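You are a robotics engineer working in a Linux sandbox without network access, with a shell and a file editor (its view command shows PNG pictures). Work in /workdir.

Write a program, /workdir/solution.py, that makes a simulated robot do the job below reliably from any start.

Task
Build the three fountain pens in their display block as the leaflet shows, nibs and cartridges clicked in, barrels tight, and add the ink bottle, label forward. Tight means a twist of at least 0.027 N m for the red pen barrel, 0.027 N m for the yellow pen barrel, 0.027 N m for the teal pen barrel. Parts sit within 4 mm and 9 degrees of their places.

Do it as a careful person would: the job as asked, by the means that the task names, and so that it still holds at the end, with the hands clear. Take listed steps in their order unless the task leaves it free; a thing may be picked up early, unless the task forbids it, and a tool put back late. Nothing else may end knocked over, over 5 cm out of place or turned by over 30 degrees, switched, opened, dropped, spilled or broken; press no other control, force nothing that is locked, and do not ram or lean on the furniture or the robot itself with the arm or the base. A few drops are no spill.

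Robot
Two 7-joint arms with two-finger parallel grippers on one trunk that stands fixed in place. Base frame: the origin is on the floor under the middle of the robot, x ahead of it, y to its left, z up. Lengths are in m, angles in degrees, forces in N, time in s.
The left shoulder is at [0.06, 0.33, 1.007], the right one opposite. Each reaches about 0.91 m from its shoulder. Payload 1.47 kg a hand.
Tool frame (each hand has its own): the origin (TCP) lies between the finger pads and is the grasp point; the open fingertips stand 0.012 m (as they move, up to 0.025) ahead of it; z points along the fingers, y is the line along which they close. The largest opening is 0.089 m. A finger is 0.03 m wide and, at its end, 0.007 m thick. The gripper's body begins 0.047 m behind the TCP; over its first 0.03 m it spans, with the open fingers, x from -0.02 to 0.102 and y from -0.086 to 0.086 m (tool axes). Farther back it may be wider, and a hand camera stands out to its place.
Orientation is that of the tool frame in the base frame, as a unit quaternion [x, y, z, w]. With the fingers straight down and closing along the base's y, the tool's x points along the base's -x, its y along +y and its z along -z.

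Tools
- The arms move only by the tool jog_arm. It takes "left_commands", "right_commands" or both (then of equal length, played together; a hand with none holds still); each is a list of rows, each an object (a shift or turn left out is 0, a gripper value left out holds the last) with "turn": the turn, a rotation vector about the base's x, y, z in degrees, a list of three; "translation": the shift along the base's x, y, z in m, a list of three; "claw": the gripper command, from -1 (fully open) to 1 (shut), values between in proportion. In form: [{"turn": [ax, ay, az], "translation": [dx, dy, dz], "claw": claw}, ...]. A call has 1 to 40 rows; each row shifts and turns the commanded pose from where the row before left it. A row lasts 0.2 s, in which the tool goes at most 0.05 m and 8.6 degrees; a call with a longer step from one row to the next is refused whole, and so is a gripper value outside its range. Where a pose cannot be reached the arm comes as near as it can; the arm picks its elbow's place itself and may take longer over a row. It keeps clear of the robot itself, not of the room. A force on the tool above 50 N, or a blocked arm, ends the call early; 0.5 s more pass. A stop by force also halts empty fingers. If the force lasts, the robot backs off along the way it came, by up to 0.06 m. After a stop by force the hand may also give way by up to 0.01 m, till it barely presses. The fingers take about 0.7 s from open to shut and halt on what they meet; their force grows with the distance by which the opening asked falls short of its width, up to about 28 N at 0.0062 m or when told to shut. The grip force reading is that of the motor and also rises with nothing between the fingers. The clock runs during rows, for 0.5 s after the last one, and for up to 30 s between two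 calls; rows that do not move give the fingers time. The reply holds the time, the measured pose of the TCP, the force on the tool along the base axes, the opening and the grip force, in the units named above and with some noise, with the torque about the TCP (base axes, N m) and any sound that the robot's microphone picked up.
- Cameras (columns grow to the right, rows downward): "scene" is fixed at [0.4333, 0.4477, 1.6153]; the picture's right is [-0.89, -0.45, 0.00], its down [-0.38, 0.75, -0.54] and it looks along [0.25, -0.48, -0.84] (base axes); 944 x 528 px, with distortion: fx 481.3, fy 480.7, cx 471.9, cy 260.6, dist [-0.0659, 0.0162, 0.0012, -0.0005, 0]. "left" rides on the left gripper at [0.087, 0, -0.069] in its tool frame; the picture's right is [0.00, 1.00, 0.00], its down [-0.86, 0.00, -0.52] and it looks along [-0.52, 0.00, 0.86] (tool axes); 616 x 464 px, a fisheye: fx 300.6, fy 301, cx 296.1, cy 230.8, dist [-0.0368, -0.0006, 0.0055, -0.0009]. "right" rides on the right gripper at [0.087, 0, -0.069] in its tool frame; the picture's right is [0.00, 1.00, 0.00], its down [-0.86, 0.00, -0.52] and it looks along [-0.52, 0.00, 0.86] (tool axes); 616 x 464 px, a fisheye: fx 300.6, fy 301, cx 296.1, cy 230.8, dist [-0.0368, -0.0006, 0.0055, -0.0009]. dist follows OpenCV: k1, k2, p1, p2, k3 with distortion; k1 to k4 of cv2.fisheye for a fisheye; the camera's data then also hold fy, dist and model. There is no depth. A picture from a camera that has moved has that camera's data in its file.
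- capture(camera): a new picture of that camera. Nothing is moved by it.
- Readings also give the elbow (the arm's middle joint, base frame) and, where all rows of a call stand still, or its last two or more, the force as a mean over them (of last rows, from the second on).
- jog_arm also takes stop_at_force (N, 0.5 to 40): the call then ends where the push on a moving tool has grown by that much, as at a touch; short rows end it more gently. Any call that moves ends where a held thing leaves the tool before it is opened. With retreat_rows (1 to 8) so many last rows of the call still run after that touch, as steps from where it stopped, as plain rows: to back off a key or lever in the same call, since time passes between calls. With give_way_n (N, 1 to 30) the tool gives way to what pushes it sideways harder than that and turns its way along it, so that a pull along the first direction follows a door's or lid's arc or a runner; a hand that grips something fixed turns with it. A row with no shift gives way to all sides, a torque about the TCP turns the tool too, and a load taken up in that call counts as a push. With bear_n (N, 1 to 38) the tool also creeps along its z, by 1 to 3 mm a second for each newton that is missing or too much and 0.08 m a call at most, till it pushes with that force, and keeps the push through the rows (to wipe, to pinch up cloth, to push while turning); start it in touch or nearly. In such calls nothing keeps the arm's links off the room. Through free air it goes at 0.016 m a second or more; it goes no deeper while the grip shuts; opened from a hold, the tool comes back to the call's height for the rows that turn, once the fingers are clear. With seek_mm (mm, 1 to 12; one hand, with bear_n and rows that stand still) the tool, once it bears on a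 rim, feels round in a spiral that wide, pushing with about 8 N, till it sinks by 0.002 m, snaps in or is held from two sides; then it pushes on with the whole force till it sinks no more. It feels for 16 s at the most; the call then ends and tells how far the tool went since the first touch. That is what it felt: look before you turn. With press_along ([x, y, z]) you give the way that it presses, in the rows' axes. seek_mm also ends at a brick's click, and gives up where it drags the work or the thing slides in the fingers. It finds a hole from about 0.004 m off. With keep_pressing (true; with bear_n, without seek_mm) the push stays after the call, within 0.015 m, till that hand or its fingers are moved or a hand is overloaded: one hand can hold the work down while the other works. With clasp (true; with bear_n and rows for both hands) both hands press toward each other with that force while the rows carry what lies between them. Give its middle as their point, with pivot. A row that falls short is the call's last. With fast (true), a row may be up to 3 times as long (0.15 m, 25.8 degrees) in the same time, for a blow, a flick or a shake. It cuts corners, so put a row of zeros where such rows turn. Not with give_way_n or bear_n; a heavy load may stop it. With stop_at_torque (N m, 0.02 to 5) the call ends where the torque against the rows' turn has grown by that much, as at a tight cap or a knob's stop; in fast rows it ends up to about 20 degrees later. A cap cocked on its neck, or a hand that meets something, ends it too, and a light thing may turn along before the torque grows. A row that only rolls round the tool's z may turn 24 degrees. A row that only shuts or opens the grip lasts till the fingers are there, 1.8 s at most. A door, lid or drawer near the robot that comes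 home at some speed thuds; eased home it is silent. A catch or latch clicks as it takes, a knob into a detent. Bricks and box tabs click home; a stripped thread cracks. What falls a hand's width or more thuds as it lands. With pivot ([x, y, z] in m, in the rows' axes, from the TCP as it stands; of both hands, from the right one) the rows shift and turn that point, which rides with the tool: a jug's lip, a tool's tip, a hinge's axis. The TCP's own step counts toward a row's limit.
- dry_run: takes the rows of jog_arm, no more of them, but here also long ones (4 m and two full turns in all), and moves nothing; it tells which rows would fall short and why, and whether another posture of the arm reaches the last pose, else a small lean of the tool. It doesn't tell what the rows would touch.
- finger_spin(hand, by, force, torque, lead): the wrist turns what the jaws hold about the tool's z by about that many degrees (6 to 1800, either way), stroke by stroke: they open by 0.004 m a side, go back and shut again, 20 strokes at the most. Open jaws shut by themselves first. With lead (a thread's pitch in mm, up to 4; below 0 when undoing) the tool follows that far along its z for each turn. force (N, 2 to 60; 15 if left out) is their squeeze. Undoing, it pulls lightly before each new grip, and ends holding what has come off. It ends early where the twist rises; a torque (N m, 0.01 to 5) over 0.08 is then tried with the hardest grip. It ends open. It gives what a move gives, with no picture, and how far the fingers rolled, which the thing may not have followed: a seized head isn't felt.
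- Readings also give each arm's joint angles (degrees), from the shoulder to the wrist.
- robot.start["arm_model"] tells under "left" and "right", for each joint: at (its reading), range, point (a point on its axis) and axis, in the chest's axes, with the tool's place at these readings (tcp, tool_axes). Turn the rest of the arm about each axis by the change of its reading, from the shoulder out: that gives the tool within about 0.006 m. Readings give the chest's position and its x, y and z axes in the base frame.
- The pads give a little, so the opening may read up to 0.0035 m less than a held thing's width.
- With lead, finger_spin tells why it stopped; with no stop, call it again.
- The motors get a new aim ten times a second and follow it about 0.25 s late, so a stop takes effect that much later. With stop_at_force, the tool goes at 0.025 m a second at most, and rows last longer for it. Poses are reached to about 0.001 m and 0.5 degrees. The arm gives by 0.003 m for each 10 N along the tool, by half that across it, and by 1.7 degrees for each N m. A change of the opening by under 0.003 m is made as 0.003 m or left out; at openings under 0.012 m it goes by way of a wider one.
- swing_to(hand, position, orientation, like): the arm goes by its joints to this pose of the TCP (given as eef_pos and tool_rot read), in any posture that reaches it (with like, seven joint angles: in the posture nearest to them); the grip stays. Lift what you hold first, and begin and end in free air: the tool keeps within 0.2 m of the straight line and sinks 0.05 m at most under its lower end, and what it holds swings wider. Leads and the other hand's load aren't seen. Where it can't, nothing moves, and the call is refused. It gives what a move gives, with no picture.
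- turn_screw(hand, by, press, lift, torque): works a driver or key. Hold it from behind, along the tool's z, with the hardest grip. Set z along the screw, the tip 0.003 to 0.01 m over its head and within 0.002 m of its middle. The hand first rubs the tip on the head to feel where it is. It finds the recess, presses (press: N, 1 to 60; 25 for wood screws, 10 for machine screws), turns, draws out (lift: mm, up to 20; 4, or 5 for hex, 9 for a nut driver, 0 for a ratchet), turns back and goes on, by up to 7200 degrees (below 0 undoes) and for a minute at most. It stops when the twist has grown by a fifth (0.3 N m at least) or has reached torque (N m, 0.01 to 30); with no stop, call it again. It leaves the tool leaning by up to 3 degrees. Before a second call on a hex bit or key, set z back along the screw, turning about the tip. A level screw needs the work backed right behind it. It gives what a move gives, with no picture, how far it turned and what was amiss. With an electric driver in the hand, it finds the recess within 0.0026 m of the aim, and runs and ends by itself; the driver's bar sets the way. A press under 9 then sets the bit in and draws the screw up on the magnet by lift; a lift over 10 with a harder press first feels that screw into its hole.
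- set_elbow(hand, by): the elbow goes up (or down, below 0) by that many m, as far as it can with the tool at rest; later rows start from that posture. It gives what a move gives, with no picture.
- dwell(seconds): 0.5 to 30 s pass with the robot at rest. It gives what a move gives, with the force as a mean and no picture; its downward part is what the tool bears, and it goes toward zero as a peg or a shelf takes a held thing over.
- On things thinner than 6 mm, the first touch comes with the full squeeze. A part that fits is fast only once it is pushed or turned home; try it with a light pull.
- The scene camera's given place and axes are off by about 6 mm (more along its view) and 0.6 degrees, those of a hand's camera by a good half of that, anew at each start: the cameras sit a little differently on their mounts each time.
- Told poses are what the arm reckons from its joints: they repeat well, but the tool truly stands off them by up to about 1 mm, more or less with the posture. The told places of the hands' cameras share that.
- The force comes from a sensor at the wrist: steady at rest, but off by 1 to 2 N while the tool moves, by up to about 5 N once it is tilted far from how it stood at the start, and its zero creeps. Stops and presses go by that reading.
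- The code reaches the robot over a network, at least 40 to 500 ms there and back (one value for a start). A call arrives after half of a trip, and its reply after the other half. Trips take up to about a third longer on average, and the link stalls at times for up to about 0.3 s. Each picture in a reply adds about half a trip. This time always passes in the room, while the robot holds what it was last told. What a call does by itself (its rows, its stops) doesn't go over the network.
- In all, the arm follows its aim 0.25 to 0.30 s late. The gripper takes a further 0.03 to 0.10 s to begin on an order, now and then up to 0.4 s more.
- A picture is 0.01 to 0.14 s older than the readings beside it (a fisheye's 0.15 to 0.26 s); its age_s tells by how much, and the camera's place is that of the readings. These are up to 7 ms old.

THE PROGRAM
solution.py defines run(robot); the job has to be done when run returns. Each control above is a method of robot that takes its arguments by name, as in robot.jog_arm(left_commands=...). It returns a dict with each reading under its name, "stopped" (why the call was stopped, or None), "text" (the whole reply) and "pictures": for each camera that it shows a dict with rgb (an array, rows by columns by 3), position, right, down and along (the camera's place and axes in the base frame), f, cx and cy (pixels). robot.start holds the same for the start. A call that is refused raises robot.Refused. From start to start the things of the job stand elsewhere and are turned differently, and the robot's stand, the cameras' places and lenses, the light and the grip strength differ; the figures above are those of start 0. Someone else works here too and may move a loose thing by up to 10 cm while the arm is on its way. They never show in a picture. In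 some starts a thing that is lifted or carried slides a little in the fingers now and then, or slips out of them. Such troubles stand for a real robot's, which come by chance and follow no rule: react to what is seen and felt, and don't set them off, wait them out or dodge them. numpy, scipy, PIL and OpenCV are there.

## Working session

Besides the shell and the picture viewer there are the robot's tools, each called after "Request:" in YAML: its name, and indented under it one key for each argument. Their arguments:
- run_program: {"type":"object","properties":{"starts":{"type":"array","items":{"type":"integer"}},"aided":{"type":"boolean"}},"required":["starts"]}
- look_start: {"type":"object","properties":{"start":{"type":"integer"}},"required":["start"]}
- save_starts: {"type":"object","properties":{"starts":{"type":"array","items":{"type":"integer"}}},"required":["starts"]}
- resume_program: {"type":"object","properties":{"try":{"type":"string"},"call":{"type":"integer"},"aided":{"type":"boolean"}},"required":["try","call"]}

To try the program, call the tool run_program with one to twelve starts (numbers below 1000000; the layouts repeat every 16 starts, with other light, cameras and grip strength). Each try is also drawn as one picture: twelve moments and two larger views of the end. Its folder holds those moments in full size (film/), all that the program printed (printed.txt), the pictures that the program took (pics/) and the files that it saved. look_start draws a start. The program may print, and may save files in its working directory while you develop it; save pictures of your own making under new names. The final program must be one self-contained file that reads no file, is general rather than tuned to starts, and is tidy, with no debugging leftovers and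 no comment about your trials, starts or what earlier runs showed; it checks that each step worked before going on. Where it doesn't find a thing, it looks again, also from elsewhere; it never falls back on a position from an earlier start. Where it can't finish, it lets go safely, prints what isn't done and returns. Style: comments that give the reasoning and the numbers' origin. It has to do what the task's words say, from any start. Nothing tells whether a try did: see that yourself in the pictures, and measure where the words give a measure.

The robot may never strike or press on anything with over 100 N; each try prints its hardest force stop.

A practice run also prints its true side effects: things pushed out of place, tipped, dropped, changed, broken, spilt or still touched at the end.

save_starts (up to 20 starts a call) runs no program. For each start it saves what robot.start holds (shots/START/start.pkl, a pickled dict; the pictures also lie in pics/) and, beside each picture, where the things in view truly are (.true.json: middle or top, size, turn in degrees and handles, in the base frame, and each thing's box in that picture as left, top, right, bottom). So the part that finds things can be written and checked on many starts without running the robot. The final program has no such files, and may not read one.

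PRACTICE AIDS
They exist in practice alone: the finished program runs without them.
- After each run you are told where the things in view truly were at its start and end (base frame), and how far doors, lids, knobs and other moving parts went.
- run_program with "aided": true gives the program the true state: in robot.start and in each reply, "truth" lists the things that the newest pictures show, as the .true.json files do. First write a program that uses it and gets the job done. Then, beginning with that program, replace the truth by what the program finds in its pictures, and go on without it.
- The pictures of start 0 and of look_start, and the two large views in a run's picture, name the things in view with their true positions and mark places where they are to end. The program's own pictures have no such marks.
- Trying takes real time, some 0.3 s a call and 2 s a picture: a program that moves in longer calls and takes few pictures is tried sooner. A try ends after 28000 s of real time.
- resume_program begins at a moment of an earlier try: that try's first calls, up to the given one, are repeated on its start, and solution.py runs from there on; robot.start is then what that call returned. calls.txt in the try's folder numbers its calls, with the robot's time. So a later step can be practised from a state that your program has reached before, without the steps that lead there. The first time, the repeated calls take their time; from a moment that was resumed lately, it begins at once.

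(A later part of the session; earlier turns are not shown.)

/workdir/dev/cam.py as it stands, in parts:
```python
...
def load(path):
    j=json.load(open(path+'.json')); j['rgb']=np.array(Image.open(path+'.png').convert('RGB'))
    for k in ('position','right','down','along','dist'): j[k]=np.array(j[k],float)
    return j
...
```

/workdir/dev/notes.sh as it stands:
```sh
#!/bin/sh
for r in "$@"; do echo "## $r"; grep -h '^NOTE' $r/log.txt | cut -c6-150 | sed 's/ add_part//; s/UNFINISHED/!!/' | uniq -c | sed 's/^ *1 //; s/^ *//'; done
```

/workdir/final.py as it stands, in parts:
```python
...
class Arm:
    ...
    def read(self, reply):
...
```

Request:
run_program:
  starts: [2,3,7,8,9,10,11,13]
  aided: true

```text
start 2: the program ran to its end; ended at 2005 s after 1113 calls; force stops 0; side effects: none; picture: runs/047_start2/film.png
truly, at the start (base frame, m): pen display block middle [0.689, -0.001, 0.756], turned -69.0 degrees; red pen cap middle [0.737, 0.28, 0.775], turned -98.0 degrees; yellow pen cap middle [0.729, 0.22, 0.775], turned -98.0 degrees; teal pen cap middle [0.745, 0.339, 0.775], turned -98.0 degrees; square ink bottle middle [0.581, -0.23, 0.77], turned -47.0 degrees; red nib unit middle [0.668, 0.229, 0.785], turned -98.0 degrees; red ink cartridge middle [0.704, -0.331, 0.769], turned -114.0 degrees; red pen barrel middle [0.784, -0.301, 0.785], turned -114.0 degrees; yellow nib unit middle [0.684, 0.348, 0.785], turned -98.0 degrees; yellow ink cartridge middle [0.729, -0.276, 0.769], turned -114.0 degrees; yellow pen barrel middle [0.759, -0.356, 0.785], turned -114.0 degrees; teal nib unit middle [0.676, 0.288, 0.785], turned -98.0 degrees; teal ink cartridge middle [0.753, -0.222, 0.769], turned -114.0 degrees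; teal pen barrel middle [0.808, -0.246, 0.785], turned -114.0 degrees
truly, at the end (base frame, m): pen display block middle [0.689, -0.001, 0.756], turned -69.0 degrees; red pen cap middle [0.686, -0.317, 0.777], turned -86.0 degrees; yellow pen cap middle [0.677, 0.027, 0.781], turned -69.0 degrees; teal pen cap middle [0.699, -0.029, 0.781], turned -68.0 degrees; square ink bottle middle [0.579, -0.228, 0.771], turned -45.0 degrees; red nib unit middle [0.688, -0.318, 0.803], turned 157.0 degrees; red ink cartridge middle [0.689, -0.318, 0.832], turned -100.0 degrees; red pen barrel middle [0.584, -0.466, 0.748], turned 173.0 degrees; yellow nib unit middle [0.679, 0.027, 0.808], turned -69.0 degrees; yellow ink cartridge middle [0.679, 0.027, 0.836], turned -89.0 degrees; yellow pen barrel middle [0.679, 0.027, 0.863], turned -113.0 degrees; teal nib unit middle [0.701, -0.029, 0.808], turned -82.0 degrees; teal ink cartridge middle [0.701, -0.029, 0.836], turned -108.0 degrees; teal pen barrel middle [0.701, -0.029, 0.863], turned -126.0 degrees; pen parts rack middle [0.664, -0.297, 0.75], turned -132.0 degrees; pen parts rack middle [0.708, 0.283, 0.765], turned -98.0 degrees
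 Not done: red barrel

start 3: the program ran to its end; ended at 2685 s after 1299 calls; force stops 0; side effects: none; picture: runs/047_start3/film.png
truly, at the start (base frame, m): pen display block middle [0.739, 0.003, 0.756], turned -63.0 degrees; red pen cap middle [0.726, 0.285, 0.775], turned -57.0 degrees; yellow pen cap middle [0.759, 0.235, 0.775], turned -57.0 degrees; teal pen cap middle [0.694, 0.335, 0.775], turned -57.0 degrees; square ink bottle middle [0.555, -0.118, 0.77], turned -89.0 degrees; red nib unit middle [0.707, 0.201, 0.785], turned -57.0 degrees; red ink cartridge middle [0.67, -0.33, 0.769], turned -120.0 degrees; red pen barrel middle [0.752, -0.308, 0.785], turned -120.0 degrees; yellow nib unit middle [0.642, 0.302, 0.785], turned -57.0 degrees; yellow ink cartridge middle [0.7, -0.278, 0.769], turned -120.0 degrees; yellow pen barrel middle [0.722, -0.36, 0.785], turned -120.0 degrees; teal nib unit middle [0.674, 0.252, 0.785], turned -57.0 degrees; teal ink cartridge middle [0.729, -0.226, 0.769], turned -120.0 degrees; teal pen barrel middle [0.781, -0.256, 0.785], turned -120.0 degrees; pack of birthday cards middle [0.566, -0.87, 0.95], turned -90.0 degrees; pack of birthday cards middle [0.7, -0.737, 1.197], turned 180.0 degrees
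truly, at the end (base frame, m): pen display block middle [0.739, 0.003, 0.756], turned -63.0 degrees; red pen cap middle [0.696, 0.082, 0.781], turned -66.0 degrees; yellow pen cap middle [0.724, 0.028, 0.781], turned -65.0 degrees; teal pen cap middle [0.751, -0.024, 0.781], turned -61.0 degrees; square ink bottle middle [0.555, -0.118, 0.77], turned -89.0 degrees; red nib unit middle [0.698, 0.083, 0.808], turned -81.0 degrees; red ink cartridge middle [0.698, 0.083, 0.836], turned -101.0 degrees; red pen barrel middle [0.926, -0.465, 0.748], turned -33.0 degrees; yellow nib unit middle [0.725, 0.029, 0.808], turned -68.0 degrees; yellow pen barrel middle [0.725, 0.029, 0.863], turned -92.0 degrees; teal nib unit middle [0.752, -0.024, 0.808], turned -72.0 degrees; teal ink cartridge middle [0.752, -0.024, 0.836], turned -115.0 degrees; teal pen barrel middle [0.752, -0.024, 0.863], turned -110.0 degrees; pen parts rack middle [0.703, 0.268, 0.765], turned -57.0 degrees; pen parts rack middle [0.726, -0.294, 0.75], turned -120.0 degrees
 Not done: red barrel

start 7: the program ran to its end; ended at 1769 s after 969 calls; force stops 0; side effects: none; picture: runs/047_start7/film.png
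truly, at the start (base frame, m): pen display block middle [0.777, -0.014, 0.756], turned -102.0 degrees; red pen cap middle [0.641, 0.163, 0.775], turned -90.0 degrees; yellow pen cap middle [0.641, 0.103, 0.775], turned -90.0 degrees; teal pen cap middle [0.641, 0.223, 0.775], turned -90.0 degrees; square ink bottle middle [0.6, -0.116, 0.77], turned -96.0 degrees; red nib unit middle [0.58, 0.103, 0.785], turned -90.0 degrees; red ink cartridge middle [0.716, -0.372, 0.769], turned -76.0 degrees; red pen barrel middle [0.76, -0.3, 0.785], turned -76.0 degrees; yellow nib unit middle [0.58, 0.223, 0.785], turned -90.0 degrees; yellow ink cartridge middle [0.702, -0.314, 0.769], turned -76.0 degrees; yellow pen barrel middle [0.775, -0.358, 0.785], turned -76.0 degrees; teal nib unit middle [0.58, 0.163, 0.785], turned -90.0 degrees; teal ink cartridge middle [0.687, -0.256, 0.769], turned -76.0 degrees; teal pen barrel middle [0.745, -0.241, 0.785], turned -76.0 degrees
truly, at the end (base frame, m): pen display block middle [0.777, -0.014, 0.756], turned -102.0 degrees; red pen cap middle [0.795, 0.074, 0.781], turned -99.0 degrees; yellow pen cap middle [0.782, 0.016, 0.781], turned -102.0 degrees; teal pen cap middle [0.769, -0.043, 0.781], turned -102.0 degrees; square ink bottle middle [0.6, -0.116, 0.77], turned -96.0 degrees; red nib unit middle [0.796, 0.074, 0.808], turned -102.0 degrees; red ink cartridge middle [0.796, 0.074, 0.836], turned -44.0 degrees; red pen barrel middle [0.903, -0.004, 0.748], turned 53.0 degrees; yellow nib unit middle [0.783, 0.015, 0.808], turned -105.0 degrees; yellow pen barrel middle [0.783, 0.015, 0.863], turned -169.0 degrees; teal nib unit middle [0.77, -0.043, 0.808], turned -82.0 degrees; teal ink cartridge middle [0.77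, -0.043, 0.836], turned -61.0 degrees; teal pen barrel middle [0.758, -0.148, 0.748], turned -103.0 degrees; pen parts rack middle [0.613, 0.162, 0.765], turned -90.0 degrees; pen parts rack middle [0.731, -0.31, 0.75], turned -76.0 degrees
 Not done: red barrel, teal barrel

start 8: the program ran to its end; ended at 1138 s after 639 calls; force stops 0; side effects: none; picture: runs/047_start8/film.png
truly, at the start (base frame, m): pen display block middle [0.696, -0.015, 0.756], turned -66.0 degrees; red pen cap middle [0.691, 0.27, 0.775], turned -63.0 degrees; yellow pen cap middle [0.718, 0.216, 0.775], turned -63.0 degrees; teal pen cap middle [0.664, 0.323, 0.775], turned -63.0 degrees; square ink bottle middle [0.56, -0.081, 0.77], turned -45.0 degrees; red nib unit middle [0.663, 0.188, 0.785], turned -63.0 degrees; red ink cartridge middle [0.701, -0.354, 0.769], turned -113.0 degrees; red pen barrel middle [0.78, -0.322, 0.785], turned -113.0 degrees; yellow nib unit middle [0.609, 0.295, 0.785], turned -63.0 degrees; yellow ink cartridge middle [0.724, -0.298, 0.769], turned -113.0 degrees; yellow pen barrel middle [0.756, -0.377, 0.785], turned -113.0 degrees; teal nib unit middle [0.636, 0.242, 0.785], turned -63.0 degrees; teal ink cartridge middle [0.748, -0.243, 0.769], turned -113.0 degrees; teal pen barrel middle [0.803, -0.267, 0.785], turned -113.0 degrees
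truly, at the end (base frame, m): pen display block middle [0.696, -0.015, 0.756], turned -66.0 degrees; red pen cap middle [0.657, 0.066, 0.781], turned -67.0 degrees; yellow pen cap middle [0.682, 0.011, 0.781], turned -64.0 degrees; teal pen cap middle [0.707, -0.043, 0.781], turned -64.0 degrees; square ink bottle middle [0.56, -0.081, 0.77], turned -45.0 degrees; red nib unit middle [0.658, 0.066, 0.808], turned -68.0 degrees; red ink cartridge middle [0.658, 0.066, 0.836], turned -78.0 degrees; red pen barrel middle [0.658, 0.066, 0.863], turned -80.0 degrees; yellow nib unit middle [0.708, -0.024, 0.779], turned -132.0 degrees; yellow ink cartridge middle [0.724, -0.298, 0.769], turned -113.0 degrees; yellow pen barrel middle [0.756, -0.376, 0.785], turned -113.0 degrees; teal nib unit middle [0.708, -0.042, 0.808], turned -69.0 degrees; teal ink cartridge middle [0.708, -0.042, 0.836], turned -111.0 degrees; teal pen barrel middle [0.708, -0.042, 0.863], turned -94.0 degrees; pen parts rack middle [0.659, 0.247, 0.765], turned -63.0 degrees; pen parts rack middle [0.752, -0.31, 0.75], turned -113.0 degrees
 Not done: yellow nib, yellow cartridge, yellow barrel

start 9: the program ran to its end; ended at 1777 s after 882 calls; force stops 0; side effects: none; picture: runs/047_start9/film.png
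truly, at the start (base frame, m): pen display block middle [0.723, 0.003, 0.756], turned -78.0 degrees; red pen cap middle [0.71, 0.292, 0.775], turned -104.0 degrees; yellow pen cap middle [0.695, 0.233, 0.775], turned -104.0 degrees; teal pen cap middle [0.724, 0.35, 0.775], turned -104.0 degrees; square ink bottle middle [0.562, -0.156, 0.77], turned -38.0 degrees; red nib unit middle [0.635, 0.248, 0.785], turned -104.0 degrees; red ink cartridge middle [0.675, -0.321, 0.769], turned -88.0 degrees; red pen barrel middle [0.733, -0.258, 0.785], turned -88.0 degrees; yellow nib unit middle [0.664, 0.365, 0.785], turned -104.0 degrees; yellow ink cartridge middle [0.673, -0.261, 0.769], turned -88.0 degrees; yellow pen barrel middle [0.735, -0.318, 0.785], turned -88.0 degrees; teal nib unit middle [0.65, 0.306, 0.785], turned -104.0 degrees; teal ink cartridge middle [0.671, -0.201, 0.769], turned -88.0 degrees; teal pen barrel middle [0.731, -0.198, 0.785], turned -88.0 degrees; pen parts rack middle [0.703, -0.26, 0.75], turned -88.0 degrees; pack of birthday cards middle [0.7, -0.736, 0.95], turned -180.0 degrees
truly, at the end (base frame, m): pen display block middle [0.723, 0.003, 0.756], turned -78.0 degrees; red pen cap middle [0.703, 0.091, 0.781], turned -77.0 degrees; yellow pen cap middle [0.715, 0.032, 0.781], turned -79.0 degrees; teal pen cap middle [0.728, -0.026, 0.781], turned -78.0 degrees; square ink bottle middle [0.562, -0.156, 0.77], turned -38.0 degrees; red nib unit middle [0.704, 0.091, 0.808], turned -126.0 degrees; red pen barrel middle [0.704, 0.091, 0.863], turned 139.0 degrees; yellow nib unit middle [0.717, 0.033, 0.808], turned -77.0 degrees; yellow pen barrel middle [0.717, 0.033, 0.863], turned -61.0 degrees; teal nib unit middle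 [0.729, -0.026, 0.808], turned -78.0 degrees; teal ink cartridge middle [0.729, -0.026, 0.836], turned -76.0 degrees; teal pen barrel middle [0.729, -0.026, 0.863], turned -121.0 degrees; pen parts rack middle [0.682, 0.299, 0.765], turned -104.0 degrees; pen parts rack middle [0.702, -0.26, 0.75], turned -88.0 degrees
 Not done: the last look did not confirm the work

start 10: the program ran to its end; ended at 892 s after 454 calls; force stops 0; side effects: none; picture: runs/047_start10/film.png
truly, at the start (base frame, m): pen display block middle [0.696, -0.012, 0.756], turned -97.0 degrees; red pen cap middle [0.646, 0.237, 0.775], turned -87.0 degrees; yellow pen cap middle [0.649, 0.177, 0.775], turned -87.0 degrees; teal pen cap middle [0.642, 0.296, 0.775], turned -87.0 degrees; square ink bottle middle [0.55, -0.202, 0.77], turned -77.0 degrees; red nib unit middle [0.588, 0.173, 0.785], turned -87.0 degrees; red ink cartridge middle [0.706, -0.311, 0.769], turned -105.0 degrees; red pen barrel middle [0.779, -0.269, 0.785], turned -105.0 degrees; yellow nib unit middle [0.58, 0.293, 0.785], turned -87.0 degrees; yellow ink cartridge middle [0.721, -0.254, 0.769], turned -105.0 degrees; yellow pen barrel middle [0.764, -0.327, 0.785], turned -105.0 degrees; teal nib unit middle [0.584, 0.233, 0.785], turned -87.0 degrees; teal ink cartridge middle [0.737, -0.196, 0.769], turned -105.0 degrees; teal pen barrel middle [0.795, -0.211, 0.785], turned -105.0 degrees
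truly, at the end (base frame, m): pen display block middle [0.696, -0.012, 0.756], turned -97.0 degrees; red pen cap middle [0.705, 0.077, 0.781], turned -96.0 degrees; yellow pen cap middle [0.698, 0.018, 0.781], turned -98.0 degrees; teal pen cap middle [0.692, -0.042, 0.781], turned -98.0 degrees; square ink bottle middle [0.55, -0.202, 0.77], turned -77.0 degrees; red nib unit middle [0.707, 0.077, 0.808], turned -97.0 degrees; red pen barrel middle [0.707, 0.077, 0.863], turned -11.0 degrees; yellow nib unit middle [0.7, 0.018, 0.808], turned -95.0 degrees; yellow pen barrel middle [0.7, 0.017, 0.863], turned -77.0 degrees; teal nib unit middle [0.693, -0.042, 0.808], turned -96.0 degrees; teal ink cartridge middle [0.693, -0.042, 0.836], turned -88.0 degrees; teal pen barrel middle [0.693, -0.042, 0.863], turned -84.0 degrees; pen parts rack middle [0.617, 0.235, 0.765], turned -87.0 degrees; pen parts rack middle [0.75, -0.261, 0.75], turned -105.0 degrees
 Not done: the last look did not confirm the work

start 11: the program ran to its end; ended at 3338 s after 1384 calls; force stops 0; side effects: wj pen red barrel on the floor; picture: runs/047_start11/film.png
truly, at the start (base frame, m): pen display block middle [0.749, -0.017, 0.756], turned -93.0 degrees; red pen cap middle [0.742, 0.247, 0.775], turned -74.0 degrees; yellow pen cap middle [0.759, 0.189, 0.775], turned -74.0 degrees; teal pen cap middle [0.725, 0.304, 0.775], turned -74.0 degrees; square ink bottle middle [0.572, -0.232, 0.77], turned -86.0 degrees; red nib unit middle [0.7, 0.172, 0.785], turned -74.0 degrees; red ink cartridge middle [0.675, -0.335, 0.769], turned -96.0 degrees; red pen barrel middle [0.741, -0.282, 0.785], turned -96.0 degrees; yellow nib unit middle [0.666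, 0.287, 0.785], turned -74.0 degrees; yellow ink cartridge middle [0.681, -0.275, 0.769], turned -96.0 degrees; yellow pen barrel middle [0.734, -0.342, 0.785], turned -96.0 degrees; teal nib unit middle [0.683, 0.229, 0.785], turned -74.0 degrees; teal ink cartridge middle [0.688, -0.216, 0.769], turned -96.0 degrees; teal pen barrel middle [0.747, -0.222, 0.785], turned -96.0 degrees
truly, at the end (base frame, m): pen display block middle [0.749, -0.017, 0.756], turned -93.0 degrees; red pen cap middle [0.752, 0.073, 0.781], turned -95.0 degrees; yellow pen cap middle [0.748, 0.013, 0.781], turned -94.0 degrees; teal pen cap middle [0.746, -0.047, 0.781], turned -95.0 degrees; square ink bottle middle [0.572, -0.232, 0.77], turned -86.0 degrees; red nib unit middle [0.753, 0.073, 0.808], turned -93.0 degrees; red ink cartridge middle [0.753, 0.073, 0.836], turned -66.0 degrees; yellow nib unit middle [0.75, 0.013, 0.808], turned -47.0 degrees; yellow pen barrel middle [0.75, 0.013, 0.863], turned -75.0 degrees; teal nib unit middle [0.748, -0.047, 0.808], turned 45.0 degrees; teal ink cartridge middle [0.748, -0.047, 0.836], turned -85.0 degrees; teal pen barrel middle [0.748, -0.047, 0.863], turned 125.0 degrees; pen parts rack middle [0.714, 0.238, 0.765], turned -74.0 degrees; pen parts rack middle [0.711, -0.281, 0.75], turned -96.0 degrees
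 Not done: red barrel

start 13: the program ran to its end; ended at 2250 s after 1271 calls; force stops 0; side effects: none; picture: runs/047_start13/film.png
truly, at the start (base frame, m): pen display block middle [0.711, -0.015, 0.756], turned -85.0 degrees; red pen cap middle [0.709, 0.289, 0.775], turned -61.0 degrees; yellow pen cap middle [0.738, 0.237, 0.775], turned -61.0 degrees; teal pen cap middle [0.68, 0.341, 0.775], turned -61.0 degrees; square ink bottle middle [0.586, -0.099, 0.77], turned -78.0 degrees; red nib unit middle [0.684, 0.206, 0.785], turned -61.0 degrees; red ink cartridge middle [0.701, -0.328, 0.769], turned -80.0 degrees; red pen barrel middle [0.75, -0.259, 0.785], turned -80.0 degrees; yellow nib unit middle [0.626, 0.311, 0.785], turned -61.0 degrees; yellow ink cartridge middle [0.69, -0.269, 0.769], turned -80.0 degrees; yellow pen barrel middle [0.76, -0.318, 0.785], turned -80.0 degrees; teal nib unit middle [0.655, 0.259, 0.785], turned -61.0 degrees; teal ink cartridge middle [0.68, -0.21, 0.769], turned -80.0 degrees; teal pen barrel middle [0.739, -0.2, 0.785], turned -80.0 degrees; pen parts rack middle [0.684, 0.275, 0.765], turned -61.0 degrees
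truly, at the end (base frame, m): pen display block middle [0.711, -0.015, 0.756], turned -85.0 degrees; red pen cap middle [0.783, -0.237, 0.749], turned -65.0 degrees; yellow pen cap middle [0.707, 0.015, 0.781], turned -84.0 degrees; teal pen cap middle [0.711, -0.045, 0.781], turned -82.0 degrees; square ink bottle middle [0.586, -0.099, 0.77], turned -78.0 degrees; red nib unit middle [0.808, -0.227, 0.748], turned -65.0 degrees; red ink cartridge middle [0.834, -0.215, 0.748], turned -65.0 degrees; red pen barrel middle [0.575, 0.059, 0.748], turned -82.0 degrees; yellow nib unit middle [0.708, 0.015, 0.808], turned 50.0 degrees; yellow pen barrel middle [0.708, 0.015, 0.863], turned -45.0 degrees; teal nib unit middle [0.713, -0.045, 0.808], turned -84.0 degrees; teal ink cartridge middle [0.713, -0.045, 0.836], turned -67.0 degrees; teal pen barrel middle [0.713, -0.045, 0.863], turned 24.0 degrees; pen parts rack middle [0.683, 0.275, 0.765], turned -60.0 degrees; pen parts rack middle [0.695, -0.264, 0.75], turned -75.0 degrees
 Not done: the last look did not confirm the work
```

```bash
cd /workdir; dev/notes.sh runs/047_start2 runs/047_start13 | grep -v "saw . cap\|last look" | sed 's/; the commanded.*//; s/  */ /g' | cut -c1-110
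```

```text
## runs/047_start2
DROP teal nib carry [0.675 0.288 0.878]
!! teal nib the held thing left the tool
saw t nib 0.61 [0.676 0.288 0.787] az 177 tilt 2 err [1. 1. 2.] T -113.0 0
RECOVERED teal nib in slot
DROP red nib carry [0.582 0.112 0.879]
!! red nib the held thing left the tool
saw r nib 0.68 [0.537 0.142 0.746] az -152 tilt 79 err [-1. -1. -1.] T -51.0 84
saw r nib 0.73 [0.537 0.142 0.747] az -154 tilt 76 err [-1. -1. -0.] T -51.0 84
Grip l aside 45 lean 35 skew 0.00 lev 48
saw r nib 0.74 [0.595 0.311 0.748] az -113 tilt 84 err [0. 0. 1.] T -9.0 84
Grip l aside -115 lean -20 skew 0.03 up 64
saw r nib 0.60 [0.668 0.229 0.787] az 163 tilt 5 err [0. 1. 2.] T 148.0 4
RECOVERED red nib in slot
DROP teal cartridge carry [ 0.628 -0.065 0.865]
!! teal cartridge the held thing left the tool
saw t cartridge 0.73 [ 0.626 -0.063 0.763] az 136 tilt 1 err [ 1. -0. -1.] T -118.0 0
Grip r aside 0 lean 35 skew 0.03 up 34
saw t cartridge 0.74 [ 0.754 -0.224 0.769] az 175 tilt 1 err [ 2. -1. -0.] T -125.0 0
RECOVERED teal cartridge in slot
DROP red barrel carry [0.583 0.031 0.916]
!! red barrel the held thing left the tool
saw r barrel 0.59 [0.582 0.03 0.781] az 162 tilt 1 err [-1. 1. 1.] T -67.0 0
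Grip r aside 0 lean 35 skew 0.01 up 34
saw r barrel 0.63 [ 0.785 -0.304 0.784] az 163 tilt 1 err [ 1. -1. -1.] T -100.0 0
RECOVERED red barrel in slot
!! red barrel it does not go in
!! red barrel the right hand fell short
saw r barrel 0.63 [ 0.795 -0.302 0.767] az 1 tilt 90 err [ 2. -0. -1.] T -89.0 90
Grip r aside 5 lean 25 skew 0.10 lev 25
saw r barrel 0.79 [ 0.575 -0.312 0.75 ] az 114 tilt 86 err [-0. -1. 2.] T 23.0 90
Grip r aside 115 lean -20 skew 0.02 up 66
!! red barrel stopped in row 15 (right hand): the held thing left the tool
saw r barrel 0.59 [ 0.877 -0.332 0.756] az 164 tilt 75 err [-5. -1. 3.] T -113.0 101
saw r barrel 0.62 [ 0.883 -0.332 0.753] az -15 tilt 100 err [ 1. -1. -0.] T -113.0 101
Grip r aside -15 lean 30 skew 0.02 lev 40
saw r barrel 0.68 [ 0.608 -0.273 0.747] az 93 tilt 89 err [ 1. -1. -1.] T 3.0 90
Grip r aside 90 lean 50 skew 0.02 lev 49
saw r barrel 0.71 [ 0.606 -0.304 0.748] az 33 tilt 89 err [ 2. -0. 0.] T -56.0 90
Grip r aside 35 lean -20 skew 0.02 up 69
2 !! red barrel the right hand fell short
saw r barrel 0.65 [ 0.579 -0.266 0.749] az 39 tilt 87 err [ 0. -2. 1.] T -49.0 90
Grip r aside 35 lean 35 skew 0.00 lev 32
saw r barrel 0.78 [ 0.598 -0.432 0.749] az -67 tilt 87 err [0. 0. 1.] T -158.0 90
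Grip r aside -60 lean -20 skew 0.01 up 67
2 !! red barrel the right hand fell short
saw r barrel 0.78 [ 0.607 -0.452 0.748] az -67 tilt 88 err [ 1. -1. -0.] T -157.0 90
Grip r aside -60 lean -20 skew 0.03 up 68
2 !! red barrel the right hand fell short
saw r barrel 0.77 [ 0.62 -0.482 0.748] az -69 tilt 88 err [ 0. -0. -0.] T -159.0 90
Grip r aside -55 lean 35 skew 0.04 lev 33
saw r barrel 0.74 [ 0.593 -0.417 0.748] az -101 tilt 88 err [ 1. -0. -0.] T 169.0 90
Grip r aside -95 lean -20 skew 0.02 up 68
2 !! red barrel the right hand fell short
saw r barrel 0.77 [ 0.589 -0.441 0.748] az -100 tilt 88 err [ 1. -1. -0.] T 170.0 90
Grip r aside -90 lean -20 skew 0.05 up 68
2 !! red barrel the right hand fell short
FAILED red barrel
## runs/047_start13
DROP yellow nib carry [0.638 0.049 0.853]
!! yellow nib the held thing left the tool
saw y nib 0.51 [0.641 0.146 0.748] az -115 tilt 84 err [ 1. -1. 1.] T -28.0 84
saw y nib 0.74 [0.641 0.146 0.75 ] az -117 tilt 75 err [ 1. -1. 3.] T -28.0 84
Grip l aside -100 lean -15 skew 0.03 up 60
saw y nib 0.58 [0.628 0.31 0.788] az 153 tilt 6 err [ 2. -0. 3.] T 76.0 1
RECOVERED yellow nib in slot
DROP red cartridge carry [ 0.7 -0.328 0.853]
!! red cartridge the held thing left the tool
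saw r cartridge 0.65 [ 0.702 -0.329 0.768] az 128 tilt 3 err [ 1. -0. -1.] T -62.0 0
RECOVERED red cartridge in slot
DROP red barrel carry [ 0.719 -0.187 0.963]
!! red barrel the held thing left the tool
saw r barrel 0.74 [ 0.854 -0.24 0.747] az -80 tilt 89 err [ 0. -1. -1.] T 9.0 90
saw r barrel 0.78 [ 0.852 -0.239 0.747] az -80 tilt 90 err [-2. -0. -1.] T 9.0 90
EndToEnd r aside 0 lean 30 skew 0.02 lev 30
saw r barrel 0.77 [ 0.592 -0.3 0.747] az -86 tilt 90 err [-1. 0. -1.] T 3.0 90
Grip r aside -95 lean -25 skew 0.01 up 65
saw r barrel 0.58 [ 0.751 -0.258 0.785] az -162 tilt 5 err [ 1. 1. -0.] T 80.0 0
RECOVERED red barrel in slot
!! red barrel it does not go in
!! red barrel the right hand fell short
saw r barrel 0.59 [ 0.757 -0.259 0.768] az -174 tilt 85 err [-5. -0. -0.] T 96.0 90
Grip r aside 0 lean 35 skew 0.00 lev 39
saw r barrel 0.76 [ 0.589 -0.287 0.747] az 93 tilt 90 err [-0. 1. -1.] T -177.0 90
Grip r aside 95 lean -25 skew 0.03 up 65
!! red barrel stopped in row 15 (right hand): the held thing left the tool
saw r barrel 0.60 [ 0.851 -0.264 0.752] az 176 tilt 82 err [-7. -0. -0.] T 89.0 101
saw r barrel 0.63 [ 0.852 -0.263 0.747] az 175 tilt 89 err [-6. 1. -5.] T 89.0 101
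Grip r aside -15 lean 35 skew 0.10 lev 35
saw r barrel 0.76 [ 0.589 -0.287 0.747] az 93 tilt 90 err [-0. 1. -1.] T -177.0 90
Grip r aside 95 lean -25 skew 0.04 up 65
2 !! red barrel the right hand fell short
saw r barrel 0.76 [ 0.587 -0.259 0.747] az 95 tilt 89 err [-0. -0. -1.] T -174.0 90
Grip r aside 90 lean -20 skew 0.04 up 69
2 !! red barrel the right hand fell short
saw r barrel 0.76 [ 0.584 -0.24 0.748] az 94 tilt 88 err [-1. 1. -0.] T -176.0 90
Grip r aside -90 lean 35 skew 0.02 lev 36
saw r barrel 0.77 [ 0.589 -0.292 0.747] az -88 tilt 90 err [-0. -0. -1.] T 3.0 90
Grip r aside -95 lean -25 skew 0.03 up 65
2 !! red barrel the right hand fell short
saw r barrel 0.78 [ 0.589 -0.307 0.747] az -87 tilt 89 err [-1. 1. -1.] T 4.0 90
Grip r aside -95 lean -20 skew 0.02 up 69
saw r barrel 0.57 [ 0.722 -0.26 0.767] az -171 tilt 90 err [ 0. -0. -1.] T 98.0 90
Grip r aside 0 lean 35 skew 0.04 lev 34
saw r barrel 0.76 [ 0.588 -0.292 0.747] az -85 tilt 90 err [-1. 0. -1.] T -175.0 90
Grip r aside -95 lean -25 skew 0.01 up 65
saw r barrel 0.61 [ 0.724 -0.257 0.784] az -153 tilt 3 err [ 1. 0. -1.] T -99.0 0
RECOVERED red barrel in slot
!! yellow barrel it was not between the fingers
saw y barrel 0.69 [ 0.8 -0.304 0.752] az 18 tilt 101 err [ 4. 0. -5.] T -77.0 109
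saw y barrel 0.70 [ 0.796 -0.304 0.754] az 17 tilt 107 err [-0. -0. -3.] T -77.0 109
Grip r aside 14 lean 35 skew 0.02 lev 52
saw y barrel 0.75 [ 0.587 -0.287 0.747] az -87 tilt 89 err [-1. 0. -1.] T -178.0 90
Grip r aside -95 lean -20 skew 0.03 up 69
saw y barrel 0.68 [ 0.741 -0.315 0.784] az -168 tilt 3 err [ 2. 0. -1.] T -71.0 0
RECOVERED yellow barrel in slot
!! teal barrel it was not between the fingers
saw t barrel 0.69 [ 0.76 -0.184 0.756] az -173 tilt 75 err [-8. -2. 0.] T -77.0 108
saw t barrel 0.72 [ 0.768 -0.183 0.753] az 6 tilt 104 err [-0. -1. -3.] T -77.0 108
Grip r aside -5 lean 35 skew 0.00 lev 49
saw t barrel 0.77 [ 0.589 -0.289 0.747] az -86 tilt 90 err [ 0. 0. -1.] T -176.0 90
Grip r aside -95 lean -25 skew 0.00 up 65
!! teal barrel it was not between the fingers
saw t barrel 0.72 [ 0.616 -0.359 0.747] az -73 tilt 90 err [-0. 0. -1.] T -164.0 90
saw t barrel 0.76 [ 0.616 -0.359 0.747] az -73 tilt 90 err [ 0. 0. -1.] T -164.0 90
Grip r aside -75 lean -25 skew 0.01 up 65
saw t barrel 0.56 [ 0.709 -0.198 0.784] az -177 tilt 3 err [ 1. -0. -1.] T 12.0 0
RECOVERED teal barrel in slot
```

```bash
cd /workdir; f=runs/047_start2/log.txt; n=$(grep -n "RECOVERED red barrel in slot" $f | head -1 | cut -d: -f1); sed -n "$n,+26p" $f | cut -c1-190 | sed 's/^[a-z_0-9\/]*\/\([a-z_]*\/[a-z_0-9]*\) /\1 /'; n=$(grep -n "does not go in" $f | head -1 | cut -d: -f1);  sed -n "$((n-3)),+16p" $f | cut -c1-250| sed 's/^[a-z_0-9\/]*\/\([a-z_]*\/[a-z_0-9]*\) /\1 /'
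```

```text
NOTE RECOVERED red barrel in slot
go_home/_play2 r 909.2 p [ 0.555  -0.2997  0.9949] foot 0.9949 e [ 0.   0.3 -0.1] F [-0.2, 0.0, 0.8] M [0.0, -0.02, 0.02] g 0.0216 0.0 q [ 13 -10  -9 125  -4  45   6]
release/_play2 r 910.2 p [ 0.555  -0.2996  0.9946] foot 0.9946 e [-0.   0.3 -0.3] F [-0.3, -0.1, 0.6] M [0.02, -0.05, 0.02] g 0.0296 0.1 q [ 13 -10  -9 125  -4  45   6]  
stand_off/_play2 r 912.8 p [ 0.7029 -0.306   0.8508] foot 0.8508 e [-0.1  0.3  0.8] F [-0.2, 0.1, 0.9] M [0.0, 0.0, 0.02] g 0.0296 0.1 q [ 11  24  -8 113  11  13  -8]  
  SEARCH FlatRack [  0.7567  -0.2888 -23.585 ] 0.73
  LOC 102 FlatRack True [  0.7567  -0.2888 -23.585 ] err [0.7 1.2 0.4]
take/_play2 r 914.9 p [ 0.7844 -0.3008  0.8305] foot 0.8305 e [ 0.2 -0.  -0.5] F [-0.4, -0.2, 0.5] M [0.01, -0.05, 0.03] g 0.0296 0.0 q [ 9 40 -7 91 10 20 -7]  
feel/_play2 r 917.5 p [ 0.7845 -0.301   0.793 ] foot 0.7930 e [ 0.2 -0.2 -0. ] F [-0.4, -0.2, 0.7] M [0.02, -0.03, 0.03] g 0.0296 0.1 q [ 8 44 -6 91 11 16 -7]  
take/_play2 r 918.8 p [ 0.7844 -0.3011  0.793 ] foot 0.7930 e [ 0.1 -0.3 -0. ] F [-0.4, -0.2, 0.8] M [0.01, -0.02, 0.03] g 0.0156 27.8 q [ 8 44 -6 91 11 16 -7]  
fetch/_play2 r 920.0 p [ 0.7841 -0.3013  0.8231] foot 0.7751 e [-0.1 -0.5  0.1] F [-0.4, -0.1, 0.5] M [-0.01, -0.02, 0.02] g 0.0156 27.6 q [ 8 40 -7 91 10 19 -7]  
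stand_off/_play2 r 924.5 p [0.5826 0.0318 0.9157] foot 0.8677 e [-0.4  0.6 -0.3] F [-0.1, -0.1, 0.4] M [-0.03, -0.03, 0.03] g 0.0156 28.4 q [ 31  16   4 113  -2  21  
  SEARCH Block [ 0.6909 -0.0015 21.3703] 0.98
  LOC 103 Block True [ 0.6909 -0.0015 21.3703] err [ 1.9 -0.5  0.4]
  FIT arc [ 0.5832  0.0294 34.7239] 1.0 [ 1.3495  0.0183 -1.5186 -0.1943 -2.3894 -0.7577]
insert/_play2 r 926.2 p [0.6573 0.0844 0.9158] foot 0.8678 e [-0.2 -0.3 -0.2] F [-0.2, -0.2, 0.2] M [-0.03, -0.06, 0.03] g 0.0156 28.2 q [32 33  4 87 -4 30  2]  
feel/_play2 r 929.2 p [0.6578 0.0849 0.8771] foot 0.8291 e [0.4 0.3 7.1] F [-0.2, -0.2, 1.0] M [0.0, -0.04, 0.03] g 0.0156 27.5 q [34 36  1 89 -2 25  1] STOP 
peck/_play2 r 930.4 p [0.6564 0.0852 0.8821] foot 0.8341 e [-0.3  0.5  0. ] F [-0.3, -0.1, 0.3] M [-0.03, -0.06, 0.01] g 0.0156 28.0 q [34 35  1 89 -2 26  1]  
feel/_play2 r 931.9 p [0.6572 0.0851 0.8762] foot 0.8282 e [0.5 0.2 6.2] F [-0.8, -0.3, 0.1] M [-0.06, -0.04, 0.01] g 0.0156 27.9 q [34 36  1 89 -2 25  1] STOP 
peck/_play2 r 933.1 p [0.6577 0.0841 0.883 ] foot 0.8350 e [0.2 0.2 1. ] F [-0.5, 0.5, 0.0] M [0.05, 0.02, 0.02] g 0.0156 28.4 q [33 35  2 89 -1 26  1]  
feel/_play2 r 934.4 p [0.6576 0.0846 0.8784] foot 0.8304 e [0.  0.6 8.4] F [-0.6, 0.7, 0.9] M [0.03, -0.03, 0.0] g 0.0156 28.5 q [34 36  1 90 -2 25  1] STOP 
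peck/_play2 r 935.7 p [0.6574 0.0842 0.8839] foot 0.8350 e [0.7 0.2 0.5] F [-0.4, 0.7, -0.3] M [0.07, -0.04, 0.02] g 0.0156 28.1 q [34 35  1 89 -2 25  1]  
feel/_play2 r 937.0 p [0.6568 0.0843 0.8783] foot 0.8294 e [-0.1  0.3  7.4] F [-0.4, 0.5, 0.8] M [0.08, -0.02, 0.03] g 0.0156 27.7 q [34 36  1 89 -2 25  1] STOP 
peck/_play2 r 938.3 p [0.6587 0.0846 0.8834] foot 0.8345 e [0.  0.3 0.1] F [-1.3, 0.2, 0.4] M [0.12, 0.08, 0.03] g 0.0156 28.2 q [34 36  2 88 -2 26  1]  
feel/_play2 r 939.6 p [0.6582 0.0847 0.8785] foot 0.8296 e [-0.5  0.2  7.6] F [-0.7, 0.4, 0.8] M [0.07, -0.01, 0.02] g 0.0156 27.8 q [34 36  1 89 -2 25  1] STOP 
peck/_play2 r 940.8 p [0.6579 0.0858 0.8842] foot 0.8353 e [ 0.2 -0.2  0.7] F [-0.4, -0.2, 0.1] M [-0.02, -0.04, 0.03] g 0.0156 27.8 q [34 35  1 88 -2 26  2]  
feel/_play2 r 942.2 p [0.6581 0.0859 0.8787] foot 0.8298 e [ 0.3 -0.   7.8] F [-0.1, -0.1, 0.7] M [-0.01, -0.03, 0.03] g 0.0156 27.8 q [34 36  1 89 -2 25  2] STOP 
peck/_play2 r 943.6 p [0.6578 0.0837 0.884 ] foot 0.8351 e [-0.3  0.1  0.3] F [-0.5, 0.9, 0.4] M [0.13, 0.06, 0.03] g 0.0156 27.9 q [33 35  2 89 -2 26  1]  
peck/_play2 r 1162.4 p [0.6577 0.0874 0.8846] foot 0.8347 e [-0.2 -0.5  0.4] F [-0.2, -1.8, 0.5] M [-0.27, -0.12, 0.01] g 0.0156 28.1 q [32 36  4 88 -5 26  4]  
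feel/_play2 r 1163.7 p [0.6575 0.0877 0.8795] foot 0.8296 e [-0.3 -0.1  7.6] F [0.3, -1.0, 0.9] M [-0.15, -0.15, 0.02] g 0.0156 27.8 q [32 36  4 89 -5 25  4] STOP 
peck/_play2 r 1164.9 p [0.6549 0.0875 0.8853] foot 0.8354 e [ 0.4 -0.4  0.8] F [1.4, -1.4, 0.4] M [-0.14, -0.34, 0.04] g 0.0156 27.9 q [32 35  4 89 -6 25  4]  
NOTE UNFINISHED red barrel add_part it does not go in
stand_off/_play2 r 1169.4 p [ 0.7121 -0.304   0.8775] foot 0.8277 e [ 8.7 -0.2 27.5] F [1.3, -1.7, 29.2] M [-0.1, -0.08, 0.06] g 0.0156 27.8 q [  7  22  -5 112   6  13  -5]  
stand_off/_play2 r 1170.4 p [ 0.7121 -0.3037  0.8776] foot 0.8278 e [ 8.7  0.1 27.6] F [1.5, -1.5, 28.8] M [-0.05, -0.1, 0.06] g 0.0156 28.1 q [  7  22  -5 112   6  13  -5]  
  SEARCH FlatRack [  0.7566  -0.2911 -23.7027] 0.76
  LOC 104 FlatRack True [  0.7566  -0.2911 -23.7027] err [ 0.6 -1.1  0.3]
stand_in/_play2 r 1173.8 p [ 0.7774 -0.3015  0.7966] foot 0.7467 e [ -6.7   1.7 -21.3] F [0.4, -0.2, 2.9] M [0.02, 0.1, 0.01] g 0.0152 27.9 q [ 6 42 -4 92  6 18 -4]  
stand_in/_play2 r 1174.8 p [ 0.774  -0.3019  0.7895] foot 0.7397 e [-10.1   1.3 -28.3] F [-0.3, -0.4, 0.1] M [0.05, -0.07, 0.04] g 0.0152 28.5 q [ 6 43 -4 92  6 18 -4]  
NOTE UNFINISHED red barrel add_part the right hand fell short
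red barrel: the right hand fell short
release/_play2 r 1175.8 p [ 0.774  -0.3019  0.7895] foot 0.7397 e [0. 0. 0.] F [-0.3, -0.4, 0.4] M [0.04, -0.06, 0.04] g 0.0304 0.0 q [ 6 43 -4 92  6 18 -4]  
go_home/_play2 r 1179.0 p [ 0.5559 -0.3002  0.9952] foot 0.9952 e [ 0.9 -0.2  0.2] F [-0.3, -0.4, 0.6] M [0.06, -0.04, 0.03] g 0.0304 0.0 q [ 10 -10  -6 125  -3  45   6]  
find/_play2 l 1179.9 p [0.5549 0.2999 0.9951] foot 0.9951 e [-0.1 -0.1  0.1] F [0.5, -0.5, -0.1] M [0.06, 0.05, 0.02] g 0.03 0.0 q [ 26 -10 -21 124  -7  46   9]  
  SEARCH SteppedRack [ 0.7085  0.2838 -7.3496] 0.57
  LOC 105 SteppedRack True [ 0.7085  0.2838 -7.3496] err [0.5 0.8 0.7]
```

```bash
cd /workdir; python3 - <<'E'
import pickle,re,numpy as np
for r in ('047_start2','047_start13','047_start3','047_start7','047_start11'):
    L=pickle.load(open(f'runs/{r}/log.pkl','rb'));txt=open(f'runs/{r}/log.txt').read().split('\n')
    for n,l in enumerate(txt):
        if 'UNFINISHED' in l and 'does not go in' in l:
            i=[int(x.split()[1]) for x in txt[:n] if x.startswith('  LOC')][-1];c=l.split()[2]
            print(r,l,i,L[i]['p'].round(4),[x for x in txt[:n] if 'FIT arc' in x][-1][:50])
            for j in (i,i+1):
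                for p in ('pen barrel','nib unit','ink cartridge','pen cap'):
                    t=L[j]['truth'][c+' '+p];print('   ',j,p,t['centre'],t['yaw'],t['tilt'])
E
```

```text
047_start2 NOTE UNFINISHED red barrel add_part it does not go in 103 [0.5826 0.0318 0.9157]   FIT arc [ 0.5832  0.0294 34.7239] 1.0 [ 1.3495  
    103 pen barrel [0.582, 0.031, 0.908] -67.0 2
    103 nib unit [0.656, 0.083, 0.808] 176.0 0
    103 ink cartridge [0.656, 0.083, 0.836] -79.0 0
    103 pen cap [0.655, 0.082, 0.781] -67.0 0
    104 pen barrel [0.71, -0.304, 0.872] -103.0 5
    104 nib unit [0.705, -0.304, 0.817] 142.0 5
    104 ink cartridge [0.707, -0.304, 0.845] -113.0 5
    104 pen cap [0.701, -0.304, 0.791] -101.0 5
047_start13 NOTE UNFINISHED red barrel add_part it does not go in 98 [0.6268 0.0292 0.9158]   FIT arc [ 0.6278  0.0289 32.4104] 0.94 [ 2.394  
    98 pen barrel [0.629, 0.03, 0.908] 106.0 1
    98 nib unit [0.702, 0.075, 0.808] -85.0 0
    98 ink cartridge [0.702, 0.075, 0.836] -30.0 0
    98 pen cap [0.701, 0.075, 0.781] -85.0 0
    99 pen barrel [0.68, -0.266, 0.872] 81.0 4
    99 nib unit [0.676, -0.266, 0.817] -110.0 4
    99 ink cartridge [0.678, -0.266, 0.845] -56.0 4
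    99 pen cap [0.673, -0.266, 0.791] -111.0 4
```

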